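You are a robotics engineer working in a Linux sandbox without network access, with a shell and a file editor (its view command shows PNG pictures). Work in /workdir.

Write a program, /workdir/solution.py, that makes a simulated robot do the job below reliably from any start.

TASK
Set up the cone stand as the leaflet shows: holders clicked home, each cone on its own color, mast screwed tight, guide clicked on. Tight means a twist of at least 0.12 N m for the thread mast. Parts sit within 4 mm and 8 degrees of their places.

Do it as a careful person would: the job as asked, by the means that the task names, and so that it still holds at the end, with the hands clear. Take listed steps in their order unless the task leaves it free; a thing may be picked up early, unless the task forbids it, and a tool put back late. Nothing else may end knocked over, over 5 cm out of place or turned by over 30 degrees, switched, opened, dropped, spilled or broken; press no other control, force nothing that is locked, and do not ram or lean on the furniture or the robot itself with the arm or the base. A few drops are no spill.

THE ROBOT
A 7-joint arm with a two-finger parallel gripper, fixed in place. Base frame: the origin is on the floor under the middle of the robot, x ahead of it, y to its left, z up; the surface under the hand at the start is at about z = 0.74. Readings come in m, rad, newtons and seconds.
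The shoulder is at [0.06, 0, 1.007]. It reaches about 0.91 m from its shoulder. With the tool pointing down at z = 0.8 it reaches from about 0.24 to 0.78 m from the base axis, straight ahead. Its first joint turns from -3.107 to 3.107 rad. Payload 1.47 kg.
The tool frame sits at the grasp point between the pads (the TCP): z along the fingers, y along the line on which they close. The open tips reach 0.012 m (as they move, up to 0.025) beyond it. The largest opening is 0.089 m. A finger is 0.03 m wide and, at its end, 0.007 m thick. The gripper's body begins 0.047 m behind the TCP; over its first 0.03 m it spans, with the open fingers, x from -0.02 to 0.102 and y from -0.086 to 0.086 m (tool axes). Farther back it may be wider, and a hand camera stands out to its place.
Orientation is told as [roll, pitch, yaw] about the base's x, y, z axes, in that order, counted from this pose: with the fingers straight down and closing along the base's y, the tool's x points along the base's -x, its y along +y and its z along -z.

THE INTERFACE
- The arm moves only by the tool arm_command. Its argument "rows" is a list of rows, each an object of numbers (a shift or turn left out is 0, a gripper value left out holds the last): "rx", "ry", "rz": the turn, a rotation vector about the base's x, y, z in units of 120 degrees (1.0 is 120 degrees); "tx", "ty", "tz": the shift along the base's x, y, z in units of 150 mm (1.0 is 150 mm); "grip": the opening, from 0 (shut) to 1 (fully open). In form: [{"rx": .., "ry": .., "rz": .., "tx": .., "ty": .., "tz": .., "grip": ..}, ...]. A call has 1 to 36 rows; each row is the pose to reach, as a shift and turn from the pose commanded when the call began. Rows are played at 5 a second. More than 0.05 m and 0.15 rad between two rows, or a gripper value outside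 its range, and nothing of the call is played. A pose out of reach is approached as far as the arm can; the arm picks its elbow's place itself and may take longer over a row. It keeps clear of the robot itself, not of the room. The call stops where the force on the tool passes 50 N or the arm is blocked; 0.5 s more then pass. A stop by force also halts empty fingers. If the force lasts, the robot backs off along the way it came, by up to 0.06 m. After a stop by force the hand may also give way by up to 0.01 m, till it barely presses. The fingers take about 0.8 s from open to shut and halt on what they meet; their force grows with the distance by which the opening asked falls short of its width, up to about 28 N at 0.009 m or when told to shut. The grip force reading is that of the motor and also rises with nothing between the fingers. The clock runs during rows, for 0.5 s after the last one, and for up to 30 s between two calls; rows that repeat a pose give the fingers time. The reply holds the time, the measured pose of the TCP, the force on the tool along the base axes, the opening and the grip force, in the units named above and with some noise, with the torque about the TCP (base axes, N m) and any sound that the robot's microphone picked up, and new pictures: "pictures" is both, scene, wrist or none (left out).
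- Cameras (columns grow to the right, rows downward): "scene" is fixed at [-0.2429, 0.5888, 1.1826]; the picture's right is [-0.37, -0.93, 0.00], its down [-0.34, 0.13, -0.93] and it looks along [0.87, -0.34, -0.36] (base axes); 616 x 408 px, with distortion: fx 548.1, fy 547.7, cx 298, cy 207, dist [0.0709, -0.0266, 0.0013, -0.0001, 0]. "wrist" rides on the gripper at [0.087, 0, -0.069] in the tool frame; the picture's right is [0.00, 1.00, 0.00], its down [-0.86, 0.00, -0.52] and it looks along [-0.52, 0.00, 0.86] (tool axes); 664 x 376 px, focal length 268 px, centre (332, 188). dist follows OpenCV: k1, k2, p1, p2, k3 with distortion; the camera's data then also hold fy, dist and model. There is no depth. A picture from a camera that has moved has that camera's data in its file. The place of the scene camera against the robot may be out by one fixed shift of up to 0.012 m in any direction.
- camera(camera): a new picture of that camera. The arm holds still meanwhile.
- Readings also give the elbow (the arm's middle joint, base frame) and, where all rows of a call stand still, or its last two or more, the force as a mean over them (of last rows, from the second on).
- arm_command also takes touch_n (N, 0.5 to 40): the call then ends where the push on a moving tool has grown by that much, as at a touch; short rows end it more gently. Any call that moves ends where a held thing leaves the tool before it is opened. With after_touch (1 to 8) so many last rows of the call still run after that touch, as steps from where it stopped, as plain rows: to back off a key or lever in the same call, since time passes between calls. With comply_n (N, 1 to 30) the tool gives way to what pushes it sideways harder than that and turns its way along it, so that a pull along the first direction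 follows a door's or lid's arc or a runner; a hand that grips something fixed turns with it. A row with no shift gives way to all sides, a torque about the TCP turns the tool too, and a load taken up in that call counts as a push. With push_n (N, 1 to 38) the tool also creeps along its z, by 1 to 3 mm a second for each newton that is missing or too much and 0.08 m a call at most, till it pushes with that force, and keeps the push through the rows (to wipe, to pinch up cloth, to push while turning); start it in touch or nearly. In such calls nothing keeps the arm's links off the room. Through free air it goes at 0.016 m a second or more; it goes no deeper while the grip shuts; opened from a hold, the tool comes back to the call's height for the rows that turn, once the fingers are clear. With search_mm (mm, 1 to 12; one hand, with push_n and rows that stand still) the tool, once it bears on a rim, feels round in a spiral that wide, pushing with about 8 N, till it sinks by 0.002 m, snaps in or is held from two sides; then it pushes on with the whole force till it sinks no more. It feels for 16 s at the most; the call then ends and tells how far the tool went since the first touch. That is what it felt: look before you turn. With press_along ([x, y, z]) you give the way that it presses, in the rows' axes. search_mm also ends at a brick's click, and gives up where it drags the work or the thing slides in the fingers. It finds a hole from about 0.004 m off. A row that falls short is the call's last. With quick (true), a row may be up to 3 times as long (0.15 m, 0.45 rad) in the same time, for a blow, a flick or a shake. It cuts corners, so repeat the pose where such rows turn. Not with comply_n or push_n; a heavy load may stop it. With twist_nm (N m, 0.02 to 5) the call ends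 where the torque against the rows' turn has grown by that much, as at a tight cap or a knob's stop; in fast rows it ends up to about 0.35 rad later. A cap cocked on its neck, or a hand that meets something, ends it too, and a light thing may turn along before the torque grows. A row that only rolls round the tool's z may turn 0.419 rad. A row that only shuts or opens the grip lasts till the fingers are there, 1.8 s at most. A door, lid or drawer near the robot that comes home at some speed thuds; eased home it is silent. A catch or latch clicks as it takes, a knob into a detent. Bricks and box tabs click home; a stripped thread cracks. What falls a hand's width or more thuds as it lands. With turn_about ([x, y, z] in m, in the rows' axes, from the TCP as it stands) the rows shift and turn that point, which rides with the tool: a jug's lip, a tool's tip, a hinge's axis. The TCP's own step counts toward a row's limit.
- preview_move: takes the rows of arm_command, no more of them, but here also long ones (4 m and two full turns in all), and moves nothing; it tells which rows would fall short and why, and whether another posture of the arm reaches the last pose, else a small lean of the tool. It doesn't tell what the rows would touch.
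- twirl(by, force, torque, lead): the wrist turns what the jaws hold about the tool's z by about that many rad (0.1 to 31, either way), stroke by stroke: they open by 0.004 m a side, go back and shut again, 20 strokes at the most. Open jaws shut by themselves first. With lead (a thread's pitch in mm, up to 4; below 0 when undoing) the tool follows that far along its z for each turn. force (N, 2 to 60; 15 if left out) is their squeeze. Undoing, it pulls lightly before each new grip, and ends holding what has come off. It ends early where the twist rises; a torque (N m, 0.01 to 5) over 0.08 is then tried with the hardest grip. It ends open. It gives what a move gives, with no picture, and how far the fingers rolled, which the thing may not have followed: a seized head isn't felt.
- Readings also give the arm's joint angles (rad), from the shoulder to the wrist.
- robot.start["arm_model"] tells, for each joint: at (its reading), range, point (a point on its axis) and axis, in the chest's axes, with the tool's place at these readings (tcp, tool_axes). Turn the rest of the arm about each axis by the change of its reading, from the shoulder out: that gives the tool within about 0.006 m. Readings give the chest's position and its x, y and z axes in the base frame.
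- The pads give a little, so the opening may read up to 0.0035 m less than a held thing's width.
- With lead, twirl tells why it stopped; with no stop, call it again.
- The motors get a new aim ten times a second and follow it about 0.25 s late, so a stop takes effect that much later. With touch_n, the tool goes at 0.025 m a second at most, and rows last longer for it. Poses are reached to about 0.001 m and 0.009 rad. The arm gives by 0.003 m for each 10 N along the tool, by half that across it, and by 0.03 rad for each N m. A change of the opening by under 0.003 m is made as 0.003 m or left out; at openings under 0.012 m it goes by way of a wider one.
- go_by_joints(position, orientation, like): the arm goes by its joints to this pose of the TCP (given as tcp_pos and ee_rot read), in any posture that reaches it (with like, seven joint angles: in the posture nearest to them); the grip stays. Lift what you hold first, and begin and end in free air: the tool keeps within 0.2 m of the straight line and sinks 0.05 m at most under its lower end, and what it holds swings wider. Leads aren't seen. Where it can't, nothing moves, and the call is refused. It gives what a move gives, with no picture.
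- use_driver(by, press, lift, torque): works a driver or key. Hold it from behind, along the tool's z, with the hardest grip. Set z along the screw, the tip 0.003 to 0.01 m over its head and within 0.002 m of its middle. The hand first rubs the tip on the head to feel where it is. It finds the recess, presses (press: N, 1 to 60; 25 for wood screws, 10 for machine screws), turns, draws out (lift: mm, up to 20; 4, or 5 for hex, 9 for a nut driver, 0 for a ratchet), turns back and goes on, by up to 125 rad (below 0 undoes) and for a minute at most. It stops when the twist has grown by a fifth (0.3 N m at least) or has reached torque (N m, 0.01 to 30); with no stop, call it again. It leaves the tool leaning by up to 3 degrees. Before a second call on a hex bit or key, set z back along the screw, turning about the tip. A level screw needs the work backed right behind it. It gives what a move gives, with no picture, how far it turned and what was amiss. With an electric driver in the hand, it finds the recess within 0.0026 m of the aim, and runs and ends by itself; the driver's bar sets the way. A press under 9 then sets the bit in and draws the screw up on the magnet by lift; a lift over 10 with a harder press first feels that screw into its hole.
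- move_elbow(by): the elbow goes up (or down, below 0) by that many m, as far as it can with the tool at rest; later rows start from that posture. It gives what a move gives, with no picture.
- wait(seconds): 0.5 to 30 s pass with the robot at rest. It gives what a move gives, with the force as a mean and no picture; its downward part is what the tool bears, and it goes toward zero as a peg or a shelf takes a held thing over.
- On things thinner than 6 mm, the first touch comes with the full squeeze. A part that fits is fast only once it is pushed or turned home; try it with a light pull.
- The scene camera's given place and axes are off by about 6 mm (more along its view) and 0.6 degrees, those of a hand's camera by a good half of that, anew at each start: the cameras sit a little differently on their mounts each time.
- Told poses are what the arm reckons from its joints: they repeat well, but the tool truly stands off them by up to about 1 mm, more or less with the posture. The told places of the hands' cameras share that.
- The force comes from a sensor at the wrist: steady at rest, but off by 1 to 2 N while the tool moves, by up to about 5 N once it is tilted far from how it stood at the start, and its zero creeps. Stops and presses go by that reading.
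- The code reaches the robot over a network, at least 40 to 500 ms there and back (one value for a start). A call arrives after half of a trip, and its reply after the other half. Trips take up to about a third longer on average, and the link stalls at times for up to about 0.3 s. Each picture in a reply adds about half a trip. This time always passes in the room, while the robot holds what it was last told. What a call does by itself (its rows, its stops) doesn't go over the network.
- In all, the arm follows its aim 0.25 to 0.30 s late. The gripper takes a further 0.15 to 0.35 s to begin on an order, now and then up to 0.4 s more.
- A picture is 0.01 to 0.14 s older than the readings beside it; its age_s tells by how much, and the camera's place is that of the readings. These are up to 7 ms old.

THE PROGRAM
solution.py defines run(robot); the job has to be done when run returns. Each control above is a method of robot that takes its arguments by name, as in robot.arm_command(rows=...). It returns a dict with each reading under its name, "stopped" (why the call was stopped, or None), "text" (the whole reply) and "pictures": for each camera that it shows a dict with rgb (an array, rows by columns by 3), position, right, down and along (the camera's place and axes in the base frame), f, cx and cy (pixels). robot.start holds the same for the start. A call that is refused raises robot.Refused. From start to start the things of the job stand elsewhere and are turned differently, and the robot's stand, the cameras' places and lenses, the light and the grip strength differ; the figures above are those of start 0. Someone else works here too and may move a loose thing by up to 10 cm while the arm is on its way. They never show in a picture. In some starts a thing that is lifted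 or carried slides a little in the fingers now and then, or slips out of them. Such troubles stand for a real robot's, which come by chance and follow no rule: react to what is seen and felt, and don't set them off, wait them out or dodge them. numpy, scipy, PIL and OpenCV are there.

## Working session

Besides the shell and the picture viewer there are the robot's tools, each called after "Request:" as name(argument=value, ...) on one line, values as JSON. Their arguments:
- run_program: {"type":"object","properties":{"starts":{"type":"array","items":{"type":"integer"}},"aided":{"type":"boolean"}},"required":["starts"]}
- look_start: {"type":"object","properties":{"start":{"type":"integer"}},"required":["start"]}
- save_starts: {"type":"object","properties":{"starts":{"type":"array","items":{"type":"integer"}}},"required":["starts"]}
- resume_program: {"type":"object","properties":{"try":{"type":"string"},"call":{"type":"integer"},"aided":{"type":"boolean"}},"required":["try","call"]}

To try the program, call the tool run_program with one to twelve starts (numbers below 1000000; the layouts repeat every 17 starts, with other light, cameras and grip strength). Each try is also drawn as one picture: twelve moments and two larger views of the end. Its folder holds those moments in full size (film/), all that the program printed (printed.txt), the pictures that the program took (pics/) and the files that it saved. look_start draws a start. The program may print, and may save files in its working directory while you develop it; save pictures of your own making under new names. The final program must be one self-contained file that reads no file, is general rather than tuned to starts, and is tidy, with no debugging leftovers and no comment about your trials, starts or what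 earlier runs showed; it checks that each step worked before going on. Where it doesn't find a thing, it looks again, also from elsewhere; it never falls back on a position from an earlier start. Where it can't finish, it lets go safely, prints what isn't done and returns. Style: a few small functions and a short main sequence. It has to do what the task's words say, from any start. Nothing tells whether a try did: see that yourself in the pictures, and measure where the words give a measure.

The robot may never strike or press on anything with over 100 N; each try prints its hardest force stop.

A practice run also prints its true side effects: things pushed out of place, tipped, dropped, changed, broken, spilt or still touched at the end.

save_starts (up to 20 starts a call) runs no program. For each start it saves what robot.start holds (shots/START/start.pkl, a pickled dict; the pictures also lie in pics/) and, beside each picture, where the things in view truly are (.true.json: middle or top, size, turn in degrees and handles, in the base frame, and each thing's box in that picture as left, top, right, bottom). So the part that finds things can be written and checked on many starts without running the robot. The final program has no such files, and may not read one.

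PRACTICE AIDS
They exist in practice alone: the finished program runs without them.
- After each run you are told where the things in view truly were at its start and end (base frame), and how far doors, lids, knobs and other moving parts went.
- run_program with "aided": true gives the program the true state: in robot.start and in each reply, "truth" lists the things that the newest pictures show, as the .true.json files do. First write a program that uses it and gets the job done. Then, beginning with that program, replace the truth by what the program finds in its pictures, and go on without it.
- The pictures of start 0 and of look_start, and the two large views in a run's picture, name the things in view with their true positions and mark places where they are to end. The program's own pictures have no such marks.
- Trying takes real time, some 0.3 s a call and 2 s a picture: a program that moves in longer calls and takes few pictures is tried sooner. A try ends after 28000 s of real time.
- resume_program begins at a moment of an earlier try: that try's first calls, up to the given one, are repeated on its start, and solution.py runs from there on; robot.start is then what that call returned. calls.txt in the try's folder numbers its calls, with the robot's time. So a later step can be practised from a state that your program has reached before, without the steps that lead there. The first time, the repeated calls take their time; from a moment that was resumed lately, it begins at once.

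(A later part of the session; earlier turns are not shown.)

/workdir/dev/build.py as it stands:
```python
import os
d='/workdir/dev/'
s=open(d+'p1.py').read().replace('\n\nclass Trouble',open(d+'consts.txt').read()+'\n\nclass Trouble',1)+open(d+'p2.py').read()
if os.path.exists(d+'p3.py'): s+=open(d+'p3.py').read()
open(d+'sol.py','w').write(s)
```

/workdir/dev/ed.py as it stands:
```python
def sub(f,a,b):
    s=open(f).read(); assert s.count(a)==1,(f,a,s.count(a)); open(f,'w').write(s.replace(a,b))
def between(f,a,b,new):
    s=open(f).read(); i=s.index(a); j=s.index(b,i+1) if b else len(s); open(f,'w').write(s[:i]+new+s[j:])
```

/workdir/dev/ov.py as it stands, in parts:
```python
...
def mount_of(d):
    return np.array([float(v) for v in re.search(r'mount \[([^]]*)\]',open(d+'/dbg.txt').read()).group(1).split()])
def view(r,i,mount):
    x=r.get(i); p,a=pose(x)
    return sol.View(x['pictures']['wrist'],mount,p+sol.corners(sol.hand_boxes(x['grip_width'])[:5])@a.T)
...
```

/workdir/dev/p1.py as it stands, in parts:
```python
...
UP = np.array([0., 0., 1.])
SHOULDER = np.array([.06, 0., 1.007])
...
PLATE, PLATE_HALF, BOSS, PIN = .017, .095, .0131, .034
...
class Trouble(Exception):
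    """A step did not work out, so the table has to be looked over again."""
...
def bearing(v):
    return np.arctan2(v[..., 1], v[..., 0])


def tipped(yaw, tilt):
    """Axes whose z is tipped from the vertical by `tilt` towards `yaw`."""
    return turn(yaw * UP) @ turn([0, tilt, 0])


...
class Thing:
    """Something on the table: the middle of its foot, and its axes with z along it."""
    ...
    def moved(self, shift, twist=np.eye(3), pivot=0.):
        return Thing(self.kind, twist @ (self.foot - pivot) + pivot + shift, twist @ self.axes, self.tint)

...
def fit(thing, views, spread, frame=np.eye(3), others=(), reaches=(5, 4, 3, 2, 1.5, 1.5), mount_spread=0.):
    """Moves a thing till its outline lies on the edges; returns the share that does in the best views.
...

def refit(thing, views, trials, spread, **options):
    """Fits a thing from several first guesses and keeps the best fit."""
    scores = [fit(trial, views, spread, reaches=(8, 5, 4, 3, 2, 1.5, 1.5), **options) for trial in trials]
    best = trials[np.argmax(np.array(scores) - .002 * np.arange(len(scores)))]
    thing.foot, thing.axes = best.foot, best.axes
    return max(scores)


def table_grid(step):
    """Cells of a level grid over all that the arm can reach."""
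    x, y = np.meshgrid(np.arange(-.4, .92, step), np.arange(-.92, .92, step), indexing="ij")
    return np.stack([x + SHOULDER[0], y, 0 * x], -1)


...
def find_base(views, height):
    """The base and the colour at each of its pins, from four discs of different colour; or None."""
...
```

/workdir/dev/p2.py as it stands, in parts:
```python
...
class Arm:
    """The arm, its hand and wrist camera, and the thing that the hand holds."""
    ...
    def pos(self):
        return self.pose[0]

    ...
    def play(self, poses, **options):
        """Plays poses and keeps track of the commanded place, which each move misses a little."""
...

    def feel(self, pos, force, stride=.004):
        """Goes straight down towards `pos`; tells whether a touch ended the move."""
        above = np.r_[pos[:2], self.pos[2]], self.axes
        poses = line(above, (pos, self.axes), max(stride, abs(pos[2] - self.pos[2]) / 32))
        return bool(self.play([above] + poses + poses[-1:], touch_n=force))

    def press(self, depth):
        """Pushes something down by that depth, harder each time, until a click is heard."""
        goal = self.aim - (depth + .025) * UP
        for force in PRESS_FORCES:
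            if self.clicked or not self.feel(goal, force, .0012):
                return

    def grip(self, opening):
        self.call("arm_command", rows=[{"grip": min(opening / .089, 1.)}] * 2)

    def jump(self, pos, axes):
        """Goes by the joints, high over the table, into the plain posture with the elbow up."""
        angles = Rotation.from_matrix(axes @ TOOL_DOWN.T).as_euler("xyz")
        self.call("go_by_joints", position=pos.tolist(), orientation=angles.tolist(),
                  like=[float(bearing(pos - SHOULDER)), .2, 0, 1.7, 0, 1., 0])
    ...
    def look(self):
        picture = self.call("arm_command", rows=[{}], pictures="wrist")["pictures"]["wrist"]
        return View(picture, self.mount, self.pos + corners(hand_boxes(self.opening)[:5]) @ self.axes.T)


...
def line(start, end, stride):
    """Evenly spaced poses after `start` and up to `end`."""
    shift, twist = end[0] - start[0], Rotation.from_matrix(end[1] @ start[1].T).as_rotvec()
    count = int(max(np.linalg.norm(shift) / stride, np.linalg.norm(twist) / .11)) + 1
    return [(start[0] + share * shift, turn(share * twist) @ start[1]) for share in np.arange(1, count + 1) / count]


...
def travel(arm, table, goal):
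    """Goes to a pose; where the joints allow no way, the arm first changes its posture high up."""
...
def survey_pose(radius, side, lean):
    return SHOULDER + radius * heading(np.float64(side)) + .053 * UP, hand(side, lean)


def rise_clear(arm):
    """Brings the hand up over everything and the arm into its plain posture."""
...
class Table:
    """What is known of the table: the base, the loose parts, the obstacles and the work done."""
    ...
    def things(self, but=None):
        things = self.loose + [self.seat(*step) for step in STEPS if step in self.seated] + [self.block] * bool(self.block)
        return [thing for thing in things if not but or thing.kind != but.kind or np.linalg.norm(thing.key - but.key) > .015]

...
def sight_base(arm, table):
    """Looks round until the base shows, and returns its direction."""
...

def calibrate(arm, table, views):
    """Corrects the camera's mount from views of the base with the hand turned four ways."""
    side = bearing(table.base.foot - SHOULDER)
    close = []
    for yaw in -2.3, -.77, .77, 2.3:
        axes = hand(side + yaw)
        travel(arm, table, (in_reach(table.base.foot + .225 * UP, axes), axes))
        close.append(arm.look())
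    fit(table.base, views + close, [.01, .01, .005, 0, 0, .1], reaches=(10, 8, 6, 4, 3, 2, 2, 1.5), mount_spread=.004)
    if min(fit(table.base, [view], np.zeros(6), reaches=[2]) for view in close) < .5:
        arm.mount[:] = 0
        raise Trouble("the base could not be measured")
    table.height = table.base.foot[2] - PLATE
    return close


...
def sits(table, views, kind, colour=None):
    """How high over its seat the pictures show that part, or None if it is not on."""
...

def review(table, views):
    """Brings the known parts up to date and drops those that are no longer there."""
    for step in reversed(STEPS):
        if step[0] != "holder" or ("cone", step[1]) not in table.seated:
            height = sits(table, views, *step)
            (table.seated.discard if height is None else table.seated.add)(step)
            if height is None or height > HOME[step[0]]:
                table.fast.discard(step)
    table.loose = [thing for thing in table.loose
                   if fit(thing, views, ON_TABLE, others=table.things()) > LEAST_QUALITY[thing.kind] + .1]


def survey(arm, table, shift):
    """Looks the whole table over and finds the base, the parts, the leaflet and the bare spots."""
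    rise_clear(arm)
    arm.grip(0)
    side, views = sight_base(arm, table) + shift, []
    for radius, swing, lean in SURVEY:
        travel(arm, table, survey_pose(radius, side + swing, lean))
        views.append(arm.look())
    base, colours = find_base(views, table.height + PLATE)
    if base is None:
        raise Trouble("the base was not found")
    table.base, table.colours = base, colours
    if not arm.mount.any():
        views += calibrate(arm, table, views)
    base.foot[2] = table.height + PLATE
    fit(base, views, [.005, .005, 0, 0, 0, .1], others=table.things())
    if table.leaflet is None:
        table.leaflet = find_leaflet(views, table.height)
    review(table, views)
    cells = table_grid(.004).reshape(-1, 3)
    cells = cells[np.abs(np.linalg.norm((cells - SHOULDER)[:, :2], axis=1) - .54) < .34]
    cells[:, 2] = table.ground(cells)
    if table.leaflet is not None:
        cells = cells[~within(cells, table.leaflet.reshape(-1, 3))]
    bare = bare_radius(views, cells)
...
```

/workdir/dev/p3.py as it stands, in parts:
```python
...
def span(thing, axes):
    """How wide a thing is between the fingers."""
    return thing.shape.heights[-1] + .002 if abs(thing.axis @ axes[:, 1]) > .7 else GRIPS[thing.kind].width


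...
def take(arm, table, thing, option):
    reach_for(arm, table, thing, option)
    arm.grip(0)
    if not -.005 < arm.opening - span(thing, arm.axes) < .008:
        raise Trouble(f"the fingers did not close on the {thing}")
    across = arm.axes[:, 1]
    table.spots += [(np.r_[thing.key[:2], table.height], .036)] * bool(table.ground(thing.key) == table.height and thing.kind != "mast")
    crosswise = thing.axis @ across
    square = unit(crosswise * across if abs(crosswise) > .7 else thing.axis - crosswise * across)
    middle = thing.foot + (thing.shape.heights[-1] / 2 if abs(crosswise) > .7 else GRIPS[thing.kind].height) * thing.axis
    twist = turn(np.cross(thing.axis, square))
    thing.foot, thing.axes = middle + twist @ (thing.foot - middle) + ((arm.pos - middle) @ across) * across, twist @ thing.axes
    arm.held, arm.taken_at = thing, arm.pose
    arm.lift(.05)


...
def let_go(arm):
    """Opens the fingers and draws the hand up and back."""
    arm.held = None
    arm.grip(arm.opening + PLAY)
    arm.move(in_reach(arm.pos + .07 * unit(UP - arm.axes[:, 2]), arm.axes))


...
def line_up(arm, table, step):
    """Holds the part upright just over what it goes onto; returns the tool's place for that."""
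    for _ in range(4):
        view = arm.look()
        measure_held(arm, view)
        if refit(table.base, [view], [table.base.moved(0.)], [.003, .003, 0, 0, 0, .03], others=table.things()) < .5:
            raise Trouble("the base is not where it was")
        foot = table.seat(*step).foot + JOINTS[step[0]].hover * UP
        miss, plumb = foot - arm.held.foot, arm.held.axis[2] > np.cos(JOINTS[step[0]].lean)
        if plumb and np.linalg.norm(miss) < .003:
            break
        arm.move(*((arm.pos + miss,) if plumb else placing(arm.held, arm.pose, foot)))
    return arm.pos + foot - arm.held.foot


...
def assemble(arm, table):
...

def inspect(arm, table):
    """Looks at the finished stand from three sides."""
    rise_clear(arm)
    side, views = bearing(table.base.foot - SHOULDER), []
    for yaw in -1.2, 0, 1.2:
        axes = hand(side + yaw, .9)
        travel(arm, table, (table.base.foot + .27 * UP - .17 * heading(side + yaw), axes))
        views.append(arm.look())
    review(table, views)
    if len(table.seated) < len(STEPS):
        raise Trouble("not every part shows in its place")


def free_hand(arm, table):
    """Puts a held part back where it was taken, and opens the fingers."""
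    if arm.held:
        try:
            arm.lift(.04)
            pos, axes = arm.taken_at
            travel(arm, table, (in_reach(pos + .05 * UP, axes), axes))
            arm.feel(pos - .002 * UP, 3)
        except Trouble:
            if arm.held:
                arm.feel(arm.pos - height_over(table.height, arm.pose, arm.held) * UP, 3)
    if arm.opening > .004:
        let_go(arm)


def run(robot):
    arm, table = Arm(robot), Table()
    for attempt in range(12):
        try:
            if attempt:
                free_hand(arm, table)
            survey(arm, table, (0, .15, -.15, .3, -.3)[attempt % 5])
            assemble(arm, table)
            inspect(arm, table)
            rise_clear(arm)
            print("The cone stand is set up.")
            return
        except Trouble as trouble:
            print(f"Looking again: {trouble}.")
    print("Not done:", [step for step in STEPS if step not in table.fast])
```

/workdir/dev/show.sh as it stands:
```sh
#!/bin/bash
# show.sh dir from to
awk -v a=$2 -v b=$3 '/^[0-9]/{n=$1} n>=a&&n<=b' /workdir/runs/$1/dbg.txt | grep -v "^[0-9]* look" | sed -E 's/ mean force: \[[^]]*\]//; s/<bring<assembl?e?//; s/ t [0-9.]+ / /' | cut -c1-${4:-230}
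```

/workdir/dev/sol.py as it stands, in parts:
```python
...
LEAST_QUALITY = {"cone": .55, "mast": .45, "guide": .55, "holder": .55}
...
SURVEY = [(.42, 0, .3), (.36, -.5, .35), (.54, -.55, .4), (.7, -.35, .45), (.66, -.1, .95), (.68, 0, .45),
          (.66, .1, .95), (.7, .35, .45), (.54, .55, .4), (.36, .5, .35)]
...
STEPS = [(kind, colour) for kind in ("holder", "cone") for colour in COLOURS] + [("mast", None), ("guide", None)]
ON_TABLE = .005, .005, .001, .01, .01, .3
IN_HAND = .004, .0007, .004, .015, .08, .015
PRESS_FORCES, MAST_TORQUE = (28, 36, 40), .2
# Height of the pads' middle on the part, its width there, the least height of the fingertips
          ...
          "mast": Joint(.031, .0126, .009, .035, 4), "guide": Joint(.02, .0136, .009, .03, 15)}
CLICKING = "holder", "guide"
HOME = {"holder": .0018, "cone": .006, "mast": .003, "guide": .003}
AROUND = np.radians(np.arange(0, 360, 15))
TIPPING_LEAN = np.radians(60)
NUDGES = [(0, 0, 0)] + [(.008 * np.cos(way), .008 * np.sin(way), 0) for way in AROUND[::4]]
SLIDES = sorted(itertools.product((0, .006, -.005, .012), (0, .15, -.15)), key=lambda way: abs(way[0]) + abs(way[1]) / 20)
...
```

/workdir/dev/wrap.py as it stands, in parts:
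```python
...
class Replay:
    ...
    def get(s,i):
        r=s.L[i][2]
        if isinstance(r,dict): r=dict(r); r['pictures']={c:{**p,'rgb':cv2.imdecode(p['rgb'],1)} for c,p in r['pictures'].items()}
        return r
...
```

View /tmp/a.png

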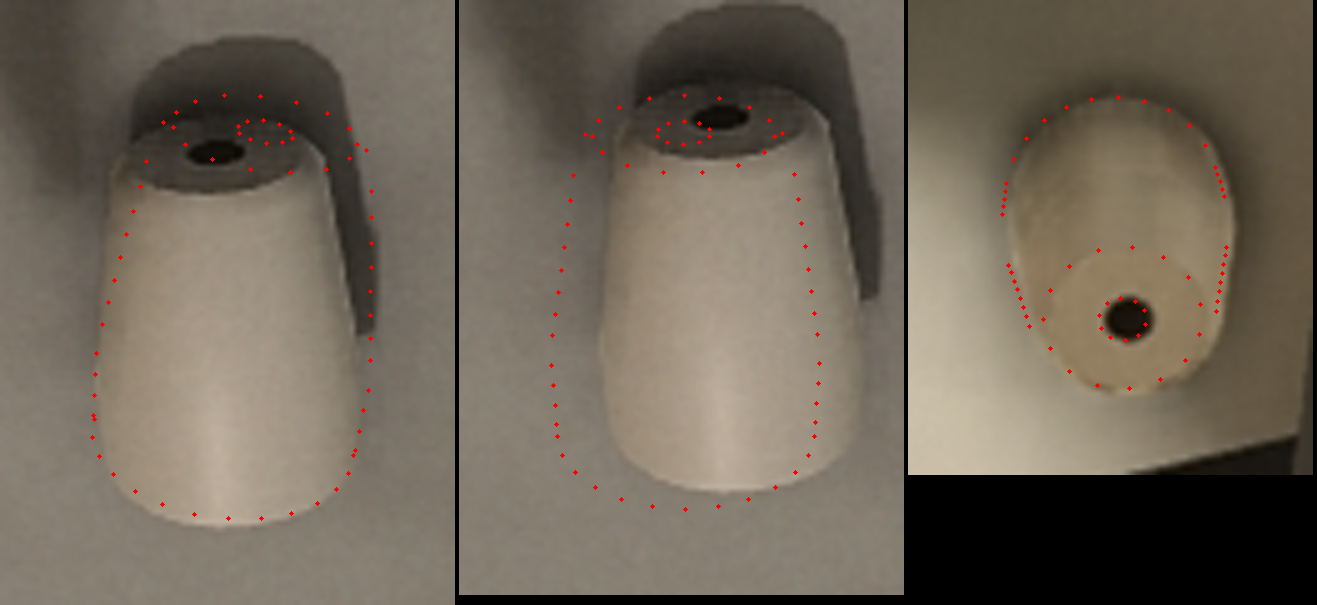

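```bash
cd /workdir/dev; python3 - <<'E'
from ed import *
between('p1.py','def refit(','def table_grid','''def refit(thing, views, trials, spread, **options):
    """Fits a thing from one first guess after another, till one fits well, and keeps the best fit."""
    best = 0.
    for trial in trials:
        score = fit(trial, views, spread, **options)
        if score > best + .01:
            best, thing.foot, thing.axes = score, trial.foot, trial.axes
        if best > .82:
            break
    return best


''')
between('consts.txt','NUDGES =','SLIDES','''NUDGES = [.0045 * ring * np.array([np.cos(way), np.sin(way), 0])
          for ring in range(4) for way in np.linspace(0, 2 * np.pi, max(6 * ring, 1), endpoint=False)]
''')
between('p2.py','    def feel(','    def grip(','''    def feel(self, pos, force, stride=.004):
        """Goes straight down towards `pos`; tells whether it met something on the way."""
        above = np.r_[pos[:2], self.pos[2]], self.axes
        poses = line(above, (pos, self.axes), max(stride, abs(pos[2] - self.pos[2]) / 32))
        if self.play([above] + poses + poses[-1:], touch_n=force):
            return True
        if self.pos[2] < pos[2] + .002:
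            return False
        self.aim = pos
        self.play([self.pose] * 2)
        return True

    def press(self, depth):
        """Pushes something down by that depth, harder each time, until a click is heard."""
        home = self.aim - depth * UP
        for force in PRESS_FORCES:
            if not self.clicked:
                self.feel(home - force * ARM_GIVE * UP, force, .0012)

''')
sub('consts.txt','PRESS_FORCES, MAST_TORQUE = (28, 36, 40), .2','PRESS_FORCES, ARM_GIVE, MAST_TORQUE = (28, 36, 40), .001, .2')
sub('p3.py','if not -.005 < arm.opening - span(thing, arm.axes) < .008:','if abs(arm.opening - span(thing, arm.axes)) > .008:')
sub('p3.py','''if refit(table.base, [view], [table.base.moved(0.)], [.003, .003, 0, 0, 0, .03], others=table.things()) < .5:''','''if 0 < measure_base(table, [view], 1) < .5:''')
sub('p2.py','def calibrate(','''def measure_base(table, views, tries):
    trials = [table.base.moved(nudge) for nudge in NUDGES[:tries]]
    return refit(table.base, views, trials, [.003, .003, 0, 0, 0, .05], others=table.things())


def calibrate(''')
between('p2.py','def review(','    if table.leaflet is None:','''def review(table, views):
    """Brings the known parts up to date and drops those that are no longer there."""
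    for kind, colour in reversed(STEPS):
        if (COVERS.get(kind), colour) in table.seated and (kind, colour) in table.fast:
            continue
        height = sits(table, views, kind, colour)
        (table.seated.discard if height is None else table.seated.add)((kind, colour))
        if height is None or height > HOME[kind]:
            table.fast.discard((kind, colour))
    table.loose = [thing for thing in table.loose
                   if fit(thing, views, ON_TABLE, others=table.things()) > LEAST_QUALITY[thing.kind] + .1]


def survey(arm, table, shift):
    """Looks the whole table over and finds the base, the parts, the leaflet and the bare spots."""
    rise_clear(arm)
    arm.grip(0)
    side, views = bearing(table.base.foot - SHOULDER) if table.base else sight_base(arm, table), []
    for radius, swing, lean in SURVEY:
        travel(arm, table, survey_pose(radius, side + shift + swing, lean))
        views.append(arm.look())
    if not arm.mount.any() or measure_base(table, views, 7) < .6:
        base, colours = find_base(views, table.height + PLATE)
        if base is None:
            raise Trouble("the base was not found")
        table.base, table.colours = base, colours
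        if not arm.mount.any():
            views += calibrate(arm, table, views)
        measure_base(table, views, 19)
''')
sub('consts.txt','CLICKING = "holder", "guide"','CLICKING = "holder", "guide"\nCOVERS = {"holder": "cone", "mast": "guide"}')
between('p3.py','def inspect(','def free_hand','')
between('p3.py','def run(',None,'''def run(robot):
    arm, table = Arm(robot), Table()
    for attempt in range(20):
        try:
            free_hand(arm, table)
            survey(arm, table, (0, .15, -.15, .3, -.3)[attempt % 5])
            if len(table.fast) == len(STEPS):
                print("The cone stand is set up.")
                return
            assemble(arm, table)
        except Trouble as trouble:
            print(f"Looking again: {trouble}.")
    print("Not done:", [step for step in STEPS if step not in table.fast])
''')
sub('p3.py','''    if arm.opening > .004:
        let_go(arm)''','''    if arm.opening > .004 and arm.pos[2] < table.height + .25:
        let_go(arm)''')
E
python3 build.py; cat > t5.py <<'E'
from shp import *
import time
for d,i,t in ('028_start17',120,Thing('holder',np.array([0.4818,0.2477,0.7585]),tipped(.52,np.radians(100)))),('028_start23',195,Thing('holder',np.array([0.3679,0.3522,0.7403]))):
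    d='/workdir/runs/'+d; r=Replay(d); m=mount_of(d); v=view(r,i,m); t0=time.time(); print(refit(t,[v],[t.moved(n) for n in NUDGES],ON_TABLE),t.foot,t.axis,time.time()-t0)
E
python3 t5.py
```

```text
0.855523322221097 [0.4856 0.2424 0.7565] [ 0.8246  0.5391 -0.1714] 0.029855728149414062
0.8631347798894973 [0.3652 0.3388 0.7401] [0.0002 0.0058 1.    ] 0.12473130226135254
```

```bash
cd /workdir/dev; echo 8 > maxtrouble
```

```text
(no output)
```

Request:
run_program(starts=[24,25,26,27,28,29,30,31,32,33,37,40])

```text
start 24: the program ran to its end; ended at 1508 s after 552 calls; force stops 0; side effects: none; picture: runs/029_start24/film.png
truly, at the start (base frame, m): cone stand base middle [0.462, 0.365, 0.765], turned 135.0 degrees; yellow serger cone middle [0.795, 0.22, 0.787], turned 27.0 degrees; green serger cone middle [0.545, 0.206, 0.787], turned 1.0 degrees; red serger cone middle [0.26, 0.55, 0.787], turned -172.0 degrees; blue serger cone middle [0.321, 0.488, 0.787], turned 122.0 degrees; thread mast middle [0.678, 0.191, 0.835], turned -138.0 degrees; thread guide middle [0.616, 0.107, 0.754], turned -125.0 degrees; cone holder middle [0.417, 0.586, 0.755], turned -86.0 degrees; cone holder middle [0.175, 0.521, 0.755], turned 63.0 degrees; cone holder middle [0.373, 0.215, 0.755], turned 116.0 degrees; cone holder middle [0.619, 0.411, 0.755], turned -74.0 degrees
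truly, at the end (base frame, m): cone stand base middle [0.462, 0.364, 0.765], turned 135.0 degrees; yellow serger cone middle [0.535, 0.364, 0.804], turned 38.0 degrees; green serger cone middle [0.462, 0.291, 0.804], turned 2.0 degrees; red serger cone middle [0.388, 0.363, 0.804], turned 158.0 degrees; blue serger cone middle [0.461, 0.438, 0.804], turned 92.0 degrees; thread mast middle [0.462, 0.364, 0.847], turned -104.0 degrees; thread guide middle [0.462, 0.364, 0.936], turned -96.0 degrees
[81] Looking again: the holder is no longer in the hand.
[222] Looking again: the holder is not where it was.
[417] Looking again: the yellow cone is not where it was.
[552] The cone stand is set up.

start 25: the program ran to its end; ended at 954 s after 395 calls; force stops 0; side effects: none; picture: runs/029_start25/film.png
truly, at the start (base frame, m): cone stand base middle [0.516, 0.245, 0.765], turned -139.0 degrees; yellow serger cone middle [0.671, 0.056, 0.787], turned -68.0 degrees; green serger cone middle [0.607, -0.01, 0.787], turned 3.0 degrees; red serger cone middle [0.386, 0.382, 0.787], turned 39.0 degrees; blue serger cone middle [0.423, 0.512, 0.787], turned 75.0 degrees; thread mast middle [0.796, 0.06, 0.835], turned -138.0 degrees; thread guide middle [0.74, 0.177, 0.754], turned -143.0 degrees; cone holder middle [0.468, 0.427, 0.755], turned 136.0 degrees; cone holder middle [0.304, 0.321, 0.755], turned -164.0 degrees; cone holder middle [0.391, 0.162, 0.755], turned -134.0 degrees; cone holder middle [0.605, 0.128, 0.755], turned 151.0 degrees
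truly, at the end (base frame, m): cone stand base middle [0.516, 0.244, 0.765], turned -139.0 degrees; yellow serger cone middle [0.521, 0.318, 0.804], turned -68.0 degrees; green serger cone middle [0.589, 0.239, 0.804], turned 33.0 degrees; red serger cone middle [0.511, 0.171, 0.804], turned 1.0 degrees; blue serger cone middle [0.442, 0.25, 0.804], turned 46.0 degrees; thread mast middle [0.516, 0.244, 0.847], turned -107.0 degrees; thread guide middle [0.516, 0.244, 0.936], turned -113.0 degrees
[226] Looking again: the red cone is not where it was.
[395] The cone stand is set up.

start 26: the program ran to its end; ended at 987 s after 430 calls; force stops 0; side effects: none; picture: runs/029_start26/film.png
truly, at the start (base frame, m): cone stand base middle [0.413, 0.383, 0.765], turned -140.0 degrees; yellow serger cone middle [0.373, 0.186, 0.787], turned -60.0 degrees; green serger cone middle [0.743, 0.106, 0.787], turned 167.0 degrees; red serger cone middle [0.337, 0.566, 0.787], turned -21.0 degrees; blue serger cone middle [0.202, 0.489, 0.787], turned -45.0 degrees; thread mast middle [0.703, 0.245, 0.835], turned -122.0 degrees; thread guide middle [0.589, 0.181, 0.754], turned -86.0 degrees; cone holder middle [0.24, 0.35, 0.755], turned 101.0 degrees; cone holder middle [0.463, 0.551, 0.755], turned -72.0 degrees; cone holder middle [0.58, 0.446, 0.755], turned -93.0 degrees; cone holder middle [0.675, 0.05, 0.755], turned 65.0 degrees; mast block middle [0.703, 0.245, 0.76], turned -32.0 degrees; thumb nut middle [0.7, -0.064, 0.747], turned -135.0 degrees; satin ribbon roll middle [0.771, 0.007, 0.752], turned -135.0 degrees; white reel flange middle [0.778, -0.113, 0.751], turned -135.0 degrees
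truly, at the end (base frame, m): cone stand base middle [0.413, 0.383, 0.765], turned -140.0 degrees; yellow serger cone middle [0.373, 0.186, 0.787], turned -60.0 degrees; green serger cone middle [0.743, 0.106, 0.787], turned 167.0 degrees; red serger cone middle [0.337, 0.566, 0.787], turned -21.0 degrees; blue serger cone middle [0.202, 0.489, 0.787], turned -45.0 degrees; thread mast middle [0.703, 0.245, 0.835], turned -122.0 degrees; thread guide middle [0.589, 0.181, 0.754], turned -86.0 degrees; cone holder middle [0.407, 0.31, 0.777], turned -22.0 degrees; cone holder middle [0.34, 0.389, 0.777], turned -53.0 degrees; cone holder middle [0.479, 0.4, 0.771], turned -75.0 degrees; cone holder middle [0.614, 0.064, 0.76], turned -158.0 degrees
[81] Looking again: the holder is no longer in the hand.
[162] Looking again: the holder is no longer in the hand.
[258] Looking again: the hand cannot get at the holder.
[294] Looking again: the hand cannot get at the holder.
[328] Looking again: the hand cannot get at the holder.
[362] Looking again: the hand cannot get at the holder.
[396] Looking again: the hand cannot get at the holder.
[430] Looking again: the hand cannot get at the holder.

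start 27: the program ran to its end; ended at 1064 s after 380 calls; force stops 0; side effects: none; picture: runs/029_start27/film.png
truly, at the start (base frame, m): cone stand base middle [0.596, 0.294, 0.765], turned 138.0 degrees; yellow serger cone middle [0.645, 0.112, 0.787], turned -19.0 degrees; green serger cone middle [0.811, 0.215, 0.787], turned -133.0 degrees; red serger cone middle [0.467, 0.444, 0.787], turned 75.0 degrees; blue serger cone middle [0.53, 0.137, 0.787], turned -105.0 degrees; thread mast middle [0.849, 0.115, 0.835], turned -148.0 degrees; thread guide middle [0.754, -0.01, 0.754], turned 38.0 degrees; cone holder middle [0.358, 0.27, 0.755], turned 128.0 degrees; cone holder middle [0.511, 0.539, 0.755], turned 111.0 degrees; cone holder middle [0.411, 0.496, 0.755], turned 51.0 degrees; cone holder middle [0.607, 0.019, 0.755], turned -130.0 degrees
truly, at the end (base frame, m): cone stand base middle [0.596, 0.294, 0.765], turned 138.0 degrees; yellow serger cone middle [0.67, 0.298, 0.804], turned -4.0 degrees; green serger cone middle [0.599, 0.222, 0.804], turned -104.0 degrees; red serger cone middle [0.523, 0.291, 0.804], turned 60.0 degrees; blue serger cone middle [0.592, 0.368, 0.804], turned -90.0 degrees; thread mast middle [0.596, 0.294, 0.847], turned -134.0 degrees; thread guide middle [0.596, 0.294, 0.936], turned 52.0 degrees
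[380] The cone stand is set up.

start 28: the program ran to its end; ended at 1306 s after 487 calls; force stops 1, the hardest at 50 N; side effects: none; picture: runs/029_start28/film.png
truly, at the start (base frame, m): cone stand base middle [0.344, 0.343, 0.765], turned -49.0 degrees; yellow serger cone middle [0.425, 0.191, 0.787], turned -133.0 degrees; green serger cone middle [0.748, 0.3, 0.787], turned 114.0 degrees; red serger cone middle [0.172, 0.552, 0.787], turned 99.0 degrees; blue serger cone middle [0.521, 0.407, 0.787], turned 142.0 degrees; thread mast middle [0.578, 0.161, 0.835], turned -112.0 degrees; thread guide middle [0.589, 0.338, 0.754], turned -136.0 degrees; cone holder middle [0.208, 0.265, 0.755], turned -150.0 degrees; cone holder middle [0.329, 0.616, 0.755], turned -35.0 degrees; cone holder middle [0.252, 0.501, 0.755], turned 135.0 degrees; cone holder middle [0.358, 0.152, 0.755], turned 3.0 degrees; mast block middle [0.578, 0.161, 0.76], turned -22.0 degrees; thumb nut middle [0.594, -0.028, 0.747], turned -135.0 degrees; satin ribbon roll middle [0.665, 0.043, 0.752], turned -135.0 degrees; white reel flange middle [0.672, -0.078, 0.751], turned -135.0 degrees; blue reel flange middle [0.785, 0.036, 0.748], turned -135.0 degrees
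truly, at the end (base frame, m): cone stand base middle [0.343, 0.341, 0.765], turned -48.0 degrees; yellow serger cone middle [0.27, 0.344, 0.804], turned -103.0 degrees; green serger cone middle [0.347, 0.415, 0.804], turned 143.0 degrees; red serger cone middle [0.417, 0.337, 0.804], turned 69.0 degrees; blue serger cone middle [0.34, 0.268, 0.804], turned 142.0 degrees; thread mast middle [0.343, 0.341, 0.847], turned -85.0 degrees; thread guide middle [0.343, 0.341, 0.936], turned -91.0 degrees
[64] Looking again: the holder is no longer in the hand.
[109] Looking again: the holder is no longer in the hand.
[487] The cone stand is set up.

start 29: the program ran to its end; ended at 1001 s after 418 calls; force stops 0; side effects: none; picture: runs/029_start29/film.png
truly, at the start (base frame, m): cone stand base middle [0.505, 0.239, 0.765], turned -45.0 degrees; yellow serger cone middle [0.637, 0.131, 0.787], turned 110.0 degrees; green serger cone middle [0.749, 0.034, 0.787], turned -146.0 degrees; red serger cone middle [0.508, 0.499, 0.787], turned 145.0 degrees; blue serger cone middle [0.395, 0.533, 0.787], turned 101.0 degrees; thread mast middle [0.851, 0.128, 0.835], turned -110.0 degrees; thread guide middle [0.763, 0.234, 0.754], turned -131.0 degrees; cone holder middle [0.377, 0.158, 0.755], turned -161.0 degrees; cone holder middle [0.347, 0.437, 0.755], turned 78.0 degrees; cone holder middle [0.443, 0.376, 0.755], turned -159.0 degrees; cone holder middle [0.669, 0.302, 0.755], turned 18.0 degrees
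truly, at the end (base frame, m): cone stand base middle [0.505, 0.239, 0.765], turned -45.0 degrees; yellow serger cone middle [0.432, 0.239, 0.804], turned 126.0 degrees; green serger cone middle [0.506, 0.313, 0.804], turned -116.0 degrees; red serger cone middle [0.579, 0.24, 0.804], turned 130.0 degrees; blue serger cone middle [0.506, 0.166, 0.804], turned 56.0 degrees; thread mast middle [0.505, 0.239, 0.847], turned -90.0 degrees; thread guide middle [0.505, 0.239, 0.936], turned -104.0 degrees
[316] Looking again: the mast does not show in its place.
[418] The cone stand is set up.

start 30: the program ran to its end; ended at 1226 s after 507 calls; force stops 0; side effects: none; picture: runs/029_start30/film.png
truly, at the start (base frame, m): cone stand base middle [0.51, 0.366, 0.765], turned -54.0 degrees; yellow serger cone middle [0.701, 0.411, 0.787], turned -172.0 degrees; green serger cone middle [0.582, 0.075, 0.787], turned -132.0 degrees; red serger cone middle [0.384, 0.609, 0.787], turned 147.0 degrees; blue serger cone middle [0.328, 0.466, 0.787], turned 73.0 degrees; thread mast middle [0.809, 0.26, 0.835], turned -157.0 degrees; thread guide middle [0.605, 0.208, 0.754], turned 140.0 degrees; cone holder middle [0.466, 0.189, 0.755], turned -22.0 degrees; cone holder middle [0.284, 0.349, 0.755], turned -29.0 degrees; cone holder middle [0.239, 0.522, 0.755], turned -22.0 degrees; cone holder middle [0.743, 0.174, 0.755], turned -22.0 degrees
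truly, at the end (base frame, m): cone stand base middle [0.51, 0.365, 0.765], turned -54.0 degrees; yellow serger cone middle [0.437, 0.377, 0.804], turned -157.0 degrees; green serger cone middle [0.523, 0.438, 0.804], turned -102.0 degrees; red serger cone middle [0.582, 0.355, 0.804], turned 117.0 degrees; blue serger cone middle [0.498, 0.293, 0.804], turned 53.0 degrees; thread mast middle [0.51, 0.365, 0.847], turned -125.0 degrees; thread guide middle [0.51, 0.365, 0.936], turned 143.0 degrees
[104] Looking again: the arm did not arrive (stopped in row 5: the arm was blocked (arm near the robot's body); the commanded pose is now the measured one).
[264] Looking again: the blue cone is no longer in the hand.
[407] Looking again: the mast does not show in its place.
[507] The cone stand is set up.

start 31: the program ran to its end; ended at 999 s after 387 calls; force stops 1, the hardest at 50 N; side effects: none; picture: runs/029_start31/film.png
truly, at the start (base frame, m): cone stand base middle [0.428, 0.262, 0.765], turned -46.0 degrees; yellow serger cone middle [0.746, 0.127, 0.787], turned 101.0 degrees; green serger cone middle [0.652, 0.032, 0.787], turned 149.0 degrees; red serger cone middle [0.184, 0.365, 0.787], turned -98.0 degrees; blue serger cone middle [0.36, 0.442, 0.787], turned -164.0 degrees; thread mast middle [0.602, 0.108, 0.835], turned -124.0 degrees; thread guide middle [0.683, 0.214, 0.754], turned -140.0 degrees; cone holder middle [0.339, 0.155, 0.755], turned -61.0 degrees; cone holder middle [0.262, 0.224, 0.755], turned -5.0 degrees; cone holder middle [0.598, 0.35, 0.755], turned -31.0 degrees; cone holder middle [0.466, 0.001, 0.755], turned -31.0 degrees; mast block middle [0.602, 0.108, 0.76], turned -34.0 degrees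; leaflet middle [0.777, 0.377, 0.873], turned -43.0 degrees
truly, at the end (base frame, m): cone stand base middle [0.425, 0.261, 0.765], turned -47.0 degrees; yellow serger cone middle [0.352, 0.263, 0.804], turned 131.0 degrees; green serger cone middle [0.428, 0.334, 0.804], turned -151.0 degrees; red serger cone middle [0.499, 0.258, 0.804], turned -143.0 degrees; blue serger cone middle [0.423, 0.187, 0.804], turned 165.0 degrees; thread mast middle [0.425, 0.261, 0.847], turned -107.0 degrees; thread guide middle [0.425, 0.261, 0.936], turned -111.0 degrees
[387] The cone stand is set up.

start 32: the program ran to its end; ended at 1328 s after 569 calls; force stops 0; side effects: none; picture: runs/029_start32/film.png
truly, at the start (base frame, m): cone stand base middle [0.415, 0.268, 0.765], turned -48.0 degrees; yellow serger cone middle [0.506, 0.134, 0.787], turned 31.0 degrees; green serger cone middle [0.594, -0.07, 0.787], turned -8.0 degrees; red serger cone middle [0.316, 0.426, 0.787], turned 159.0 degrees; blue serger cone middle [0.263, 0.52, 0.787], turned -98.0 degrees; thread mast middle [0.673, 0.128, 0.835], turned -133.0 degrees; thread guide middle [0.638, 0.229, 0.754], turned -136.0 degrees; cone holder middle [0.211, 0.405, 0.755], turned 145.0 degrees; cone holder middle [0.516, 0.379, 0.755], turned 119.0 degrees; cone holder middle [0.198, 0.31, 0.755], turned -113.0 degrees; cone holder middle [0.569, 0.045, 0.755], turned -68.0 degrees; leaflet middle [0.589, 0.548, 0.873], turned -38.0 degrees
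truly, at the end (base frame, m): cone stand base middle [0.413, 0.268, 0.765], turned -47.0 degrees; yellow serger cone middle [0.34, 0.271, 0.804], turned 61.0 degrees; green serger cone middle [0.417, 0.341, 0.804], turned 37.0 degrees; red serger cone middle [0.486, 0.265, 0.804], turned 150.0 degrees; blue serger cone middle [0.41, 0.195, 0.804], turned -143.0 degrees; thread mast middle [0.774, 0.033, 0.76], turned -133.0 degrees; thread guide middle [0.638, 0.229, 0.754], turned -136.0 degrees
[170] Looking again: the holder is no longer in the hand.
[233] Looking again: the holder is no longer in the hand.
[328] Looking again: the red cone is no longer in the hand.
[414] Looking again: no loose mast was found.
[455] Looking again: the mast is not where it was.
[492] Looking again: no loose mast was found.
[526] Looking again: the hand cannot get at the mast.
[569] Looking again: the fingers did not close on the mast.

start 33: the program ran to its end; ended at 1400 s after 573 calls; force stops 0; side effects: none; picture: runs/029_start33/film.png
truly, at the start (base frame, m): cone stand base middle [0.495, 0.196, 0.765], turned -47.0 degrees; yellow serger cone middle [0.732, -0.051, 0.787], turned 30.0 degrees; green serger cone middle [0.611, -0.034, 0.787], turned -143.0 degrees; red serger cone middle [0.227, 0.393, 0.787], turned -158.0 degrees; blue serger cone middle [0.588, 0.334, 0.787], turned 54.0 degrees; thread mast middle [0.781, 0.069, 0.835], turned -130.0 degrees; thread guide middle [0.693, 0.129, 0.754], turned -144.0 degrees; cone holder middle [0.243, 0.28, 0.755], turned 155.0 degrees; cone holder middle [0.442, 0.471, 0.755], turned -80.0 degrees; cone holder middle [0.4, 0.301, 0.755], turned -139.0 degrees; cone holder middle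 [0.513, 0.007, 0.755], turned -5.0 degrees; leaflet middle [0.704, 0.47, 0.873], turned -35.0 degrees
truly, at the end (base frame, m): cone stand base middle [0.495, 0.195, 0.765], turned -47.0 degrees; yellow serger cone middle [0.421, 0.197, 0.804], turned 55.0 degrees; green serger cone middle [0.497, 0.269, 0.804], turned -114.0 degrees; red serger cone middle [0.568, 0.193, 0.804], turned 160.0 degrees; blue serger cone middle [0.492, 0.121, 0.804], turned 38.0 degrees; thread mast middle [0.495, 0.195, 0.847], turned -104.0 degrees; thread guide middle [0.495, 0.195, 0.936], turned -143.0 degrees
[165] Looking again: the holder is no longer in the hand.
[207] Looking again: the holder is no longer in the hand.
[252] Looking again: the holder is no longer in the hand.
[438] Looking again: the yellow cone is no longer in the hand.
[573] The cone stand is set up.

start 37: the program ran to its end; ended at 982 s after 372 calls; force stops 0; side effects: none; picture: runs/029_start37/film.png
truly, at the start (base frame, m): cone stand base middle [0.477, 0.14, 0.765], turned -46.0 degrees; yellow serger cone middle [0.675, -0.035, 0.787], turned -55.0 degrees; green serger cone middle [0.591, -0.072, 0.787], turned 111.0 degrees; red serger cone middle [0.337, 0.439, 0.787], turned -70.0 degrees; blue serger cone middle [0.384, 0.352, 0.787], turned 109.0 degrees; thread mast middle [0.848, 0.061, 0.835], turned -106.0 degrees; thread guide middle [0.737, 0.116, 0.754], turned -142.0 degrees; cone holder middle [0.553, 0.283, 0.755], turned 34.0 degrees; cone holder middle [0.279, 0.269, 0.755], turned -140.0 degrees; cone holder middle [0.675, 0.222, 0.755], turned 88.0 degrees; cone holder middle [0.766, -0.006, 0.755], turned -125.0 degrees
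truly, at the end (base frame, m): cone stand base middle [0.475, 0.14, 0.765], turned -46.0 degrees; yellow serger cone middle [0.401, 0.141, 0.804], turned -25.0 degrees; green serger cone middle [0.476, 0.214, 0.804], turned 155.0 degrees; red serger cone middle [0.548, 0.138, 0.804], turned -115.0 degrees; blue serger cone middle [0.473, 0.066, 0.804], turned 81.0 degrees; thread mast middle [0.475, 0.14, 0.847], turned -91.0 degrees; thread guide middle [0.475, 0.14, 0.936], turned -142.0 degrees
[372] The cone stand is set up.

start 40: the program ran to its end; ended at 1299 s after 525 calls; force stops 0; side effects: none; picture: runs/029_start40/film.png
truly, at the start (base frame, m): cone stand base middle [0.619, 0.322, 0.765], turned -43.0 degrees; yellow serger cone middle [0.448, 0.265, 0.787], turned -12.0 degrees; green serger cone middle [0.518, 0.195, 0.787], turned -2.0 degrees; red serger cone middle [0.638, 0.53, 0.787], turned 60.0 degrees; blue serger cone middle [0.403, 0.423, 0.787], turned 140.0 degrees; thread mast middle [0.816, 0.266, 0.835], turned -167.0 degrees; thread guide middle [0.699, 0.112, 0.754], turned 163.0 degrees; cone holder middle [0.295, 0.434, 0.755], turned 166.0 degrees; cone holder middle [0.511, 0.432, 0.755], turned 42.0 degrees; cone holder middle [0.431, 0.518, 0.755], turned -113.0 degrees; cone holder middle [0.735, 0.002, 0.755], turned 114.0 degrees
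truly, at the end (base frame, m): cone stand base middle [0.617, 0.322, 0.765], turned -43.0 degrees; yellow serger cone middle [0.543, 0.319, 0.804], turned -11.0 degrees; green serger cone middle [0.614, 0.395, 0.804], turned -2.0 degrees; red serger cone middle [0.69, 0.324, 0.804], turned 45.0 degrees; blue serger cone middle [0.619, 0.248, 0.804], turned 126.0 degrees; thread mast middle [0.617, 0.322, 0.847], turned -152.0 degrees; thread guide middle [0.617, 0.322, 0.936], turned -161.0 degrees
[63] Looking again: the holder is no longer in the hand.
[190] Looking again: the holder is no longer in the hand.
[422] Looking again: the mast does not show in its place.
[525] The cone stand is set up.
```

```bash
cd /workdir/dev; for s in 24 26 28 30 32 33 40; do echo == $s; grep -B1 "PRINT.*no longer" ../runs/029_start$s/dbg.txt | grep -v PRINT | grep -v '^--' | cut -c1-110; done; ./show.sh 029_start32 322 330 200;  ./show.sh 029_start32 360 363 | grep -A8 SURVEY; ./show.sh 029_start32 405 416 200; ./show.sh 029_start32 446 570 200 | grep -v "travel<survey" | grep -v "fit sits" | grep -v rise_clear
```

```text
== 24
81 travel<bring<assemble 18  t 218.7 [0.4634, 0.2508, 0.8436] F [-0.6, 0.7, -0.3] w 0.0 23.0 q357 [ 0.7 -0.2 -
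== 26
81 travel<bring<assemble 17  t 218.2 [0.3666, 0.3909, 0.845] F [-0.7, -0.2, -0.4] w 0.0 21.8 q357 [ 0.9 -0.4  
162 move<lift<take<turn_over<bring<assemble 6  t 420.4 [0.2411, 0.3468, 0.8187] F [-0.2, -0.2, -0.4] w 0.0 21.
== 28
64 travel<turn_over<bring<assemble 27  t 165.0 [0.3352, 0.5794, 0.8213] F [-0.2, -0.4, 0.1] w 0.0 15.1 q357 [ 
109 travel<turn_over<bring<assemble 27  t 270.1 [0.3157, 0.5683, 0.8211] F [0.1, 0.0, 0.3] w 0.0 23.0 q357 [ 0
== 30
264 travel<bring<assemble 17  t 622.0 [0.4169, 0.3957, 0.8925] F [-0.4, 0.3, -0.1] w 0.02 2.2 q357 [-0.6  0.2 
== 32
170 travel<bring<assemble 25  t 454.3 [0.4188, 0.3416, 0.8885] F [0.1, -0.2, 0.3] w 0.0 22.4 q357 [ 0.2 -0.  -
233 travel<turn_over<bring<assemble 20  t 600.3 [0.2217, 0.374, 0.8181] F [0.6, 0.0, 0.5] w 0.0 21.8 q357 [1.7
328 move<lift<take<bring<assemble 6  t 831.3 [0.3176, 0.4261, 0.8603] F [0.0, 0.1, 0.1] w 0.0 11.1 q357 [ 0.6 
== 33
165 travel<bring<assemble 16  t 411.3 [0.4974, 0.27, 0.8438] F [0.2, 0.1, 0.0] w 0.0 20.7 q357 [ 0.7 -0.3  0.2
207 move<lift<take<turn_over<bring<assemble 6  t 495.0 [0.4032, 0.3037, 0.818] F [0.3, -0.4, 0.0] w 0.0 21.3 q
252 travel<turn_over<bring<assemble 17  t 589.5 [0.4378, 0.2786, 0.8588] F [0.3, -0.1, 0.2] w 0.0312 0.1 q357 
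438 travel<bring<assemble 27  t 1021.5 [0.7181, -0.0274, 0.9429] F [0.7, 0.2, 1.0] w 0.0 19.1 q357 [ 0.2 -0.1 
== 40
63 travel<turn_over<bring<assemble 27  t 147.6 [0.3015, 0.4251, 0.8464] F [-0.2, -0.2, -0.1] w 0.0 20.7 q357 [
190 travel<turn_over<bring<assemble 27  t 449.4 [0.5083, 0.5216, 0.8217] F [0.2, -0.3, -0.4] w 0.0 22.3 q357 [
323 travel<reach_for<take 16  [0.3173, 0.4265, 0.8862] F [-0.1, 0.3, -0.3] w 0.0612 0.1 q357 [ 0.6 -0.1  0.1]
    fit spot_it red cone [0.3169 0.4263 0.7403] d [-0.2 -0.  -0.7] turn 0.1 tilt 0.1 q 0.90
325 move<reach_for<take 4  [0.3172, 0.4263, 0.8704] F [0.2, 0.3, 0.1] w 0.0612 0.2 q357 [ 0.6 -0.2  0.1]
326 feel<reach_for<take 18 {'touch_n': 5} [0.3174, 0.4265, 0.8094] F [0.2, 0.0, 0.2] w 0.0612 0.2 q357 [ 0.5 -0.3  0.2]
327 grip<take 2  [0.3172, 0.4264, 0.8101] F [0.2, 0.4, -0.1] w 0.0469 27.7 q357 [ 0.5 -0.3  0.2]
328 move<lift<take 6  [0.3176, 0.4261, 0.8603] F [0.0, 0.1, 0.1] w 0.0 11.1 q357 [ 0.6 -0.2  0.1] stopped in row 6: the held thing left the tool; the commanded pose is now the measured one
  PRINT Looking again: the red cone is no longer in the hand.
330 rise_clear<survey 15  [0.318, 0.4251, 1.0797] F [0.2, 0.0, 0.3] w 0.0 21.7 q357 [ 0.6 -0.   0. ]
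  SURVEY None cpu 7 mount [ 0.0018 -0.0013  0.0095  0.0001  0.0056 -0.0089] [('cone', 'blue'), ('holder', 'blue'), ('holder', 'green'), ('holder', 'red'), ('holder', 'yellow')] leaflet [0.5766 0.5309 0.8757] spots 556
      green cone [ 0.594 -0.07   0.775] 0
      yellow cone [0.506 0.134 0.775] 0
      guide [0.639 0.229 0.761] 0
      red cone [0.31  0.425 0.776] 0
363 grip<reach_for<take 2  [0.104, 0.3573, 1.0599] F [0.1, 0.1, 0.5] w 0.0625 0.1 q357 [ 0.5  0.5 -0.4]
405 move<lift<take 6  [0.5063, 0.134, 0.8594] F [0.1, 0.1, -0.6] w 0.0455 28.0 q357 [ 0.2 -0.   0.1]
407 travel 20  [0.3398, 0.2712, 0.8925] F [0.3, 0.3, -0.3] w 0.0455 27.1 q357 [ 0.4  0.1 -0.1]
    fit measure_held yellow cone [0.3402 0.271  0.8227] d [ 0.5  0.1 -0. ] turn 0.3 tilt 0.1 q 0.88
    fit measure_base base [0.4135 0.2677 0.7577] d [ 0.1 -0.3  0. ] turn 0.0 tilt 0.0 q 1.00
409 move<line_up<insert 4  [0.3393, 0.2709, 0.8721] F [0.0, 0.3, -0.3] w 0.0455 27.9 q357 [ 0.4  0.1 -0.1]
    fit measure_held yellow cone [0.3399 0.271  0.8027] d [-0.   0.1  0.1] turn 0.1 tilt 0.2 q 0.84
    fit measure_base base [0.4135 0.2678 0.7577] d [0.  0.1 0. ] turn 0.0 tilt 0.0 q 1.00
411 feel<insert 35 {'touch_n': 5} [0.34, 0.2715, 0.8269] F [0.1, -0.2, 0.6] w 0.0455 28.2 q357 [ 0.4  0.  -0. ] stopped in row 33: TOUCH
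412 grip<let_go 2  [0.3401, 0.2715, 0.8269] F [0.6, 0.1, 0.3] w 0.0596 0.1 q357 [ 0.4  0.  -0. ]
413 move<let_go 7  [0.3401, 0.2712, 0.8975] F [0.1, 0.4, 0.0] w 0.0596 0.1 q357 [ 0.4  0.1 -0.1]
    fit sits yellow cone [0.3401 0.2712 0.7574] d [ 0.   0.2 -0.2] turn 0.2 tilt 0.2 q 0.84
  PRINT Looking again: no loose mast was found.
415 grip<let_go<free_hand 2  [0.34, 0.2712, 0.8973] F [0.4, 0.5, 0.2] w 0.0737 0.1 q357 [ 0.4  0.1 -0.1]
416 move<let_go<free_hand 7  [0.3402, 0.2711, 0.9672] F [0.5, 0.1, 0.4] w 0.0737 0.0 q357 [ 0.4  0.1 -0.1]
    fit measure_base base [0.4135 0.2676 0.7577] d [-0.  -0.1  0. ] turn 0.0 tilt 0.0 q 0.91
  SURVEY None cpu 6 mount [ 0.0018 -0.0013  0.0095  0.0001  0.0056 -0.0089] [('cone', 'blue'), ('cone', 'green'), ('cone', 'red'), ('cone', 'yellow'), ('holder', 'blue'), ('holder', 'green'), ('holder
      guide [0.639 0.229 0.761] 0
      mast [ 0.151 -0.344  0.752] 87
451 grip<reach_for<take 2  [0.2982, 0.2698, 1.0599] F [0.0, 0.2, 0.5] w 0.0361 0.1 q357 [ 0.4  0.4 -0.3]
453 travel<reach_for<take 27  [0.3329, -0.2314, 1.0603] F [0.0, 0.6, 0.1] w 0.0361 0.1 q357 [-0.2 -0.1 -0.5]
454 travel<reach_for<take 21  [0.1523, -0.3451, 0.8467] F [-0.1, 0.6, 0.5] w 0.0361 0.0 q357 [-0.6 -0.2 -0.4]
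    fit spot_it mast [ 0.0541 -0.2493  0.7468] d [3.6 5.1 1.8] turn 0.9 tilt 87.6 q 0.24
  PRINT Looking again: the mast is not where it was.
456 grip<let_go<free_hand 2  [0.1524, -0.3451, 0.8468] F [0.1, 0.5, 0.6] w 0.0499 0.0 q357 [-0.6 -0.2 -0.4]
457 move<let_go<free_hand 7  [0.1624, -0.3532, 0.9155] F [0.3, 0.2, 0.2] w 0.0499 0.0 q357 [-0.5 -0.2 -0.4]
461 grip<survey 2  [0.1935, -0.461, 1.06] F [0.7, 0.7, -0.2] w 0.0 22.5 q357 [-0.5 -0.4  0.3]
    fit measure_base base [0.4135 0.2677 0.7577] d [0.  0.1 0. ] turn 0.0 tilt 0.0 q 0.90
  SURVEY None cpu 6 mount [ 0.0018 -0.0013  0.0095  0.0001  0.0056 -0.0089] [('cone', 'blue'), ('cone', 'green'), ('cone', 'red'), ('cone', 'yellow'), ('holder', 'blue'), ('holder', 'green'), ('holder
      guide [0.639 0.229 0.761] 0
  PRINT Looking again: no loose mast was found.
496 grip<survey 2  [0.2572, 0.4379, 1.0598] F [-0.3, 0.4, 0.4] w 0.0 22.3 q357 [ 0.6  0.4 -0.3]
    fit measure_base base [0.4135 0.2677 0.7577] d [-0.  0.  0.] turn 0.0 tilt 0.0 q 0.90
  SURVEY None cpu 5 mount [ 0.0018 -0.0013  0.0095  0.0001  0.0056 -0.0089] [('cone', 'blue'), ('cone', 'green'), ('cone', 'red'), ('cone', 'yellow'), ('holder', 'blue'), ('holder', 'green'), ('holder
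      guide [0.638 0.229 0.761] 0
      mast [0.807 0.003 0.753] 87
  PRINT Looking again: the hand cannot get at the mast.
530 grip<survey 2  [0.1891, 0.4625, 1.0599] F [-0.4, 0.0, 0.6] w 0.0 22.6 q357 [ 0.6  0.4 -0.3]
    fit measure_base base [0.4135 0.2677 0.7577] d [-0.  -0.1  0. ] turn 0.0 tilt 0.0 q 0.90
  SURVEY None cpu 6 mount [ 0.0018 -0.0013  0.0095  0.0001  0.0056 -0.0089] [('cone', 'blue'), ('cone', 'green'), ('cone', 'red'), ('cone', 'yellow'), ('holder', 'blue'), ('holder', 'green'), ('holder
      guide [0.639 0.229 0.761] 0
      mast [ 0.239 -0.419  0.752] 87
561 grip<reach_for<take 2  [0.2549, 0.3022, 1.0603] F [-0.1, 0.5, 0.3] w 0.0361 0.0 q357 [ 0.3  0.3 -0.3]
563 travel<reach_for<take 27  [0.465, -0.0157, 1.0605] F [0.3, 0.5, 0.0] w 0.0361 0.0 q357 [ 0.  -0.2 -0.6]
564 travel<reach_for<take 27  [0.2397, -0.4166, 1.0606] F [0.3, 0.5, -0.2] w 0.0361 0.0 q357 [-0.6 -0.5 -1.8]
565 travel<reach_for<take 12  [0.2396, -0.4164, 0.8464] F [0.3, 0.4, -0.1] w 0.0361 0.1 q357 [-0.7 -0.5 -1.7]
    fit spot_it mast [ 0.1635 -0.5481  0.7445] d [ -9.5 -11.6  -0.8] turn 0.7 tilt 86.9 q 0.41
567 move<reach_for<take 4  [0.2315, -0.4297, 0.8311] F [0.5, 0.3, -0.1] w 0.0361 0.0 q357 [-0.7 -0.5 -1.7]
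568 feel<reach_for<take 17 {'touch_n': 5} [0.2317, -0.429, 0.7715] F [0.4, 0.4, -0.3] w 0.0361 0.1 q357 [-0.6 -0.4 -1.7]
569 grip<take 2  [0.2317, -0.4289, 0.7715] F [0.2, 0.3, 0.0] w 0.0 22.9 q357 [-0.6 -0.4 -1.7]
  PRINT Looking again: the fingers did not close on the mast.
cpu 123.592636888
```

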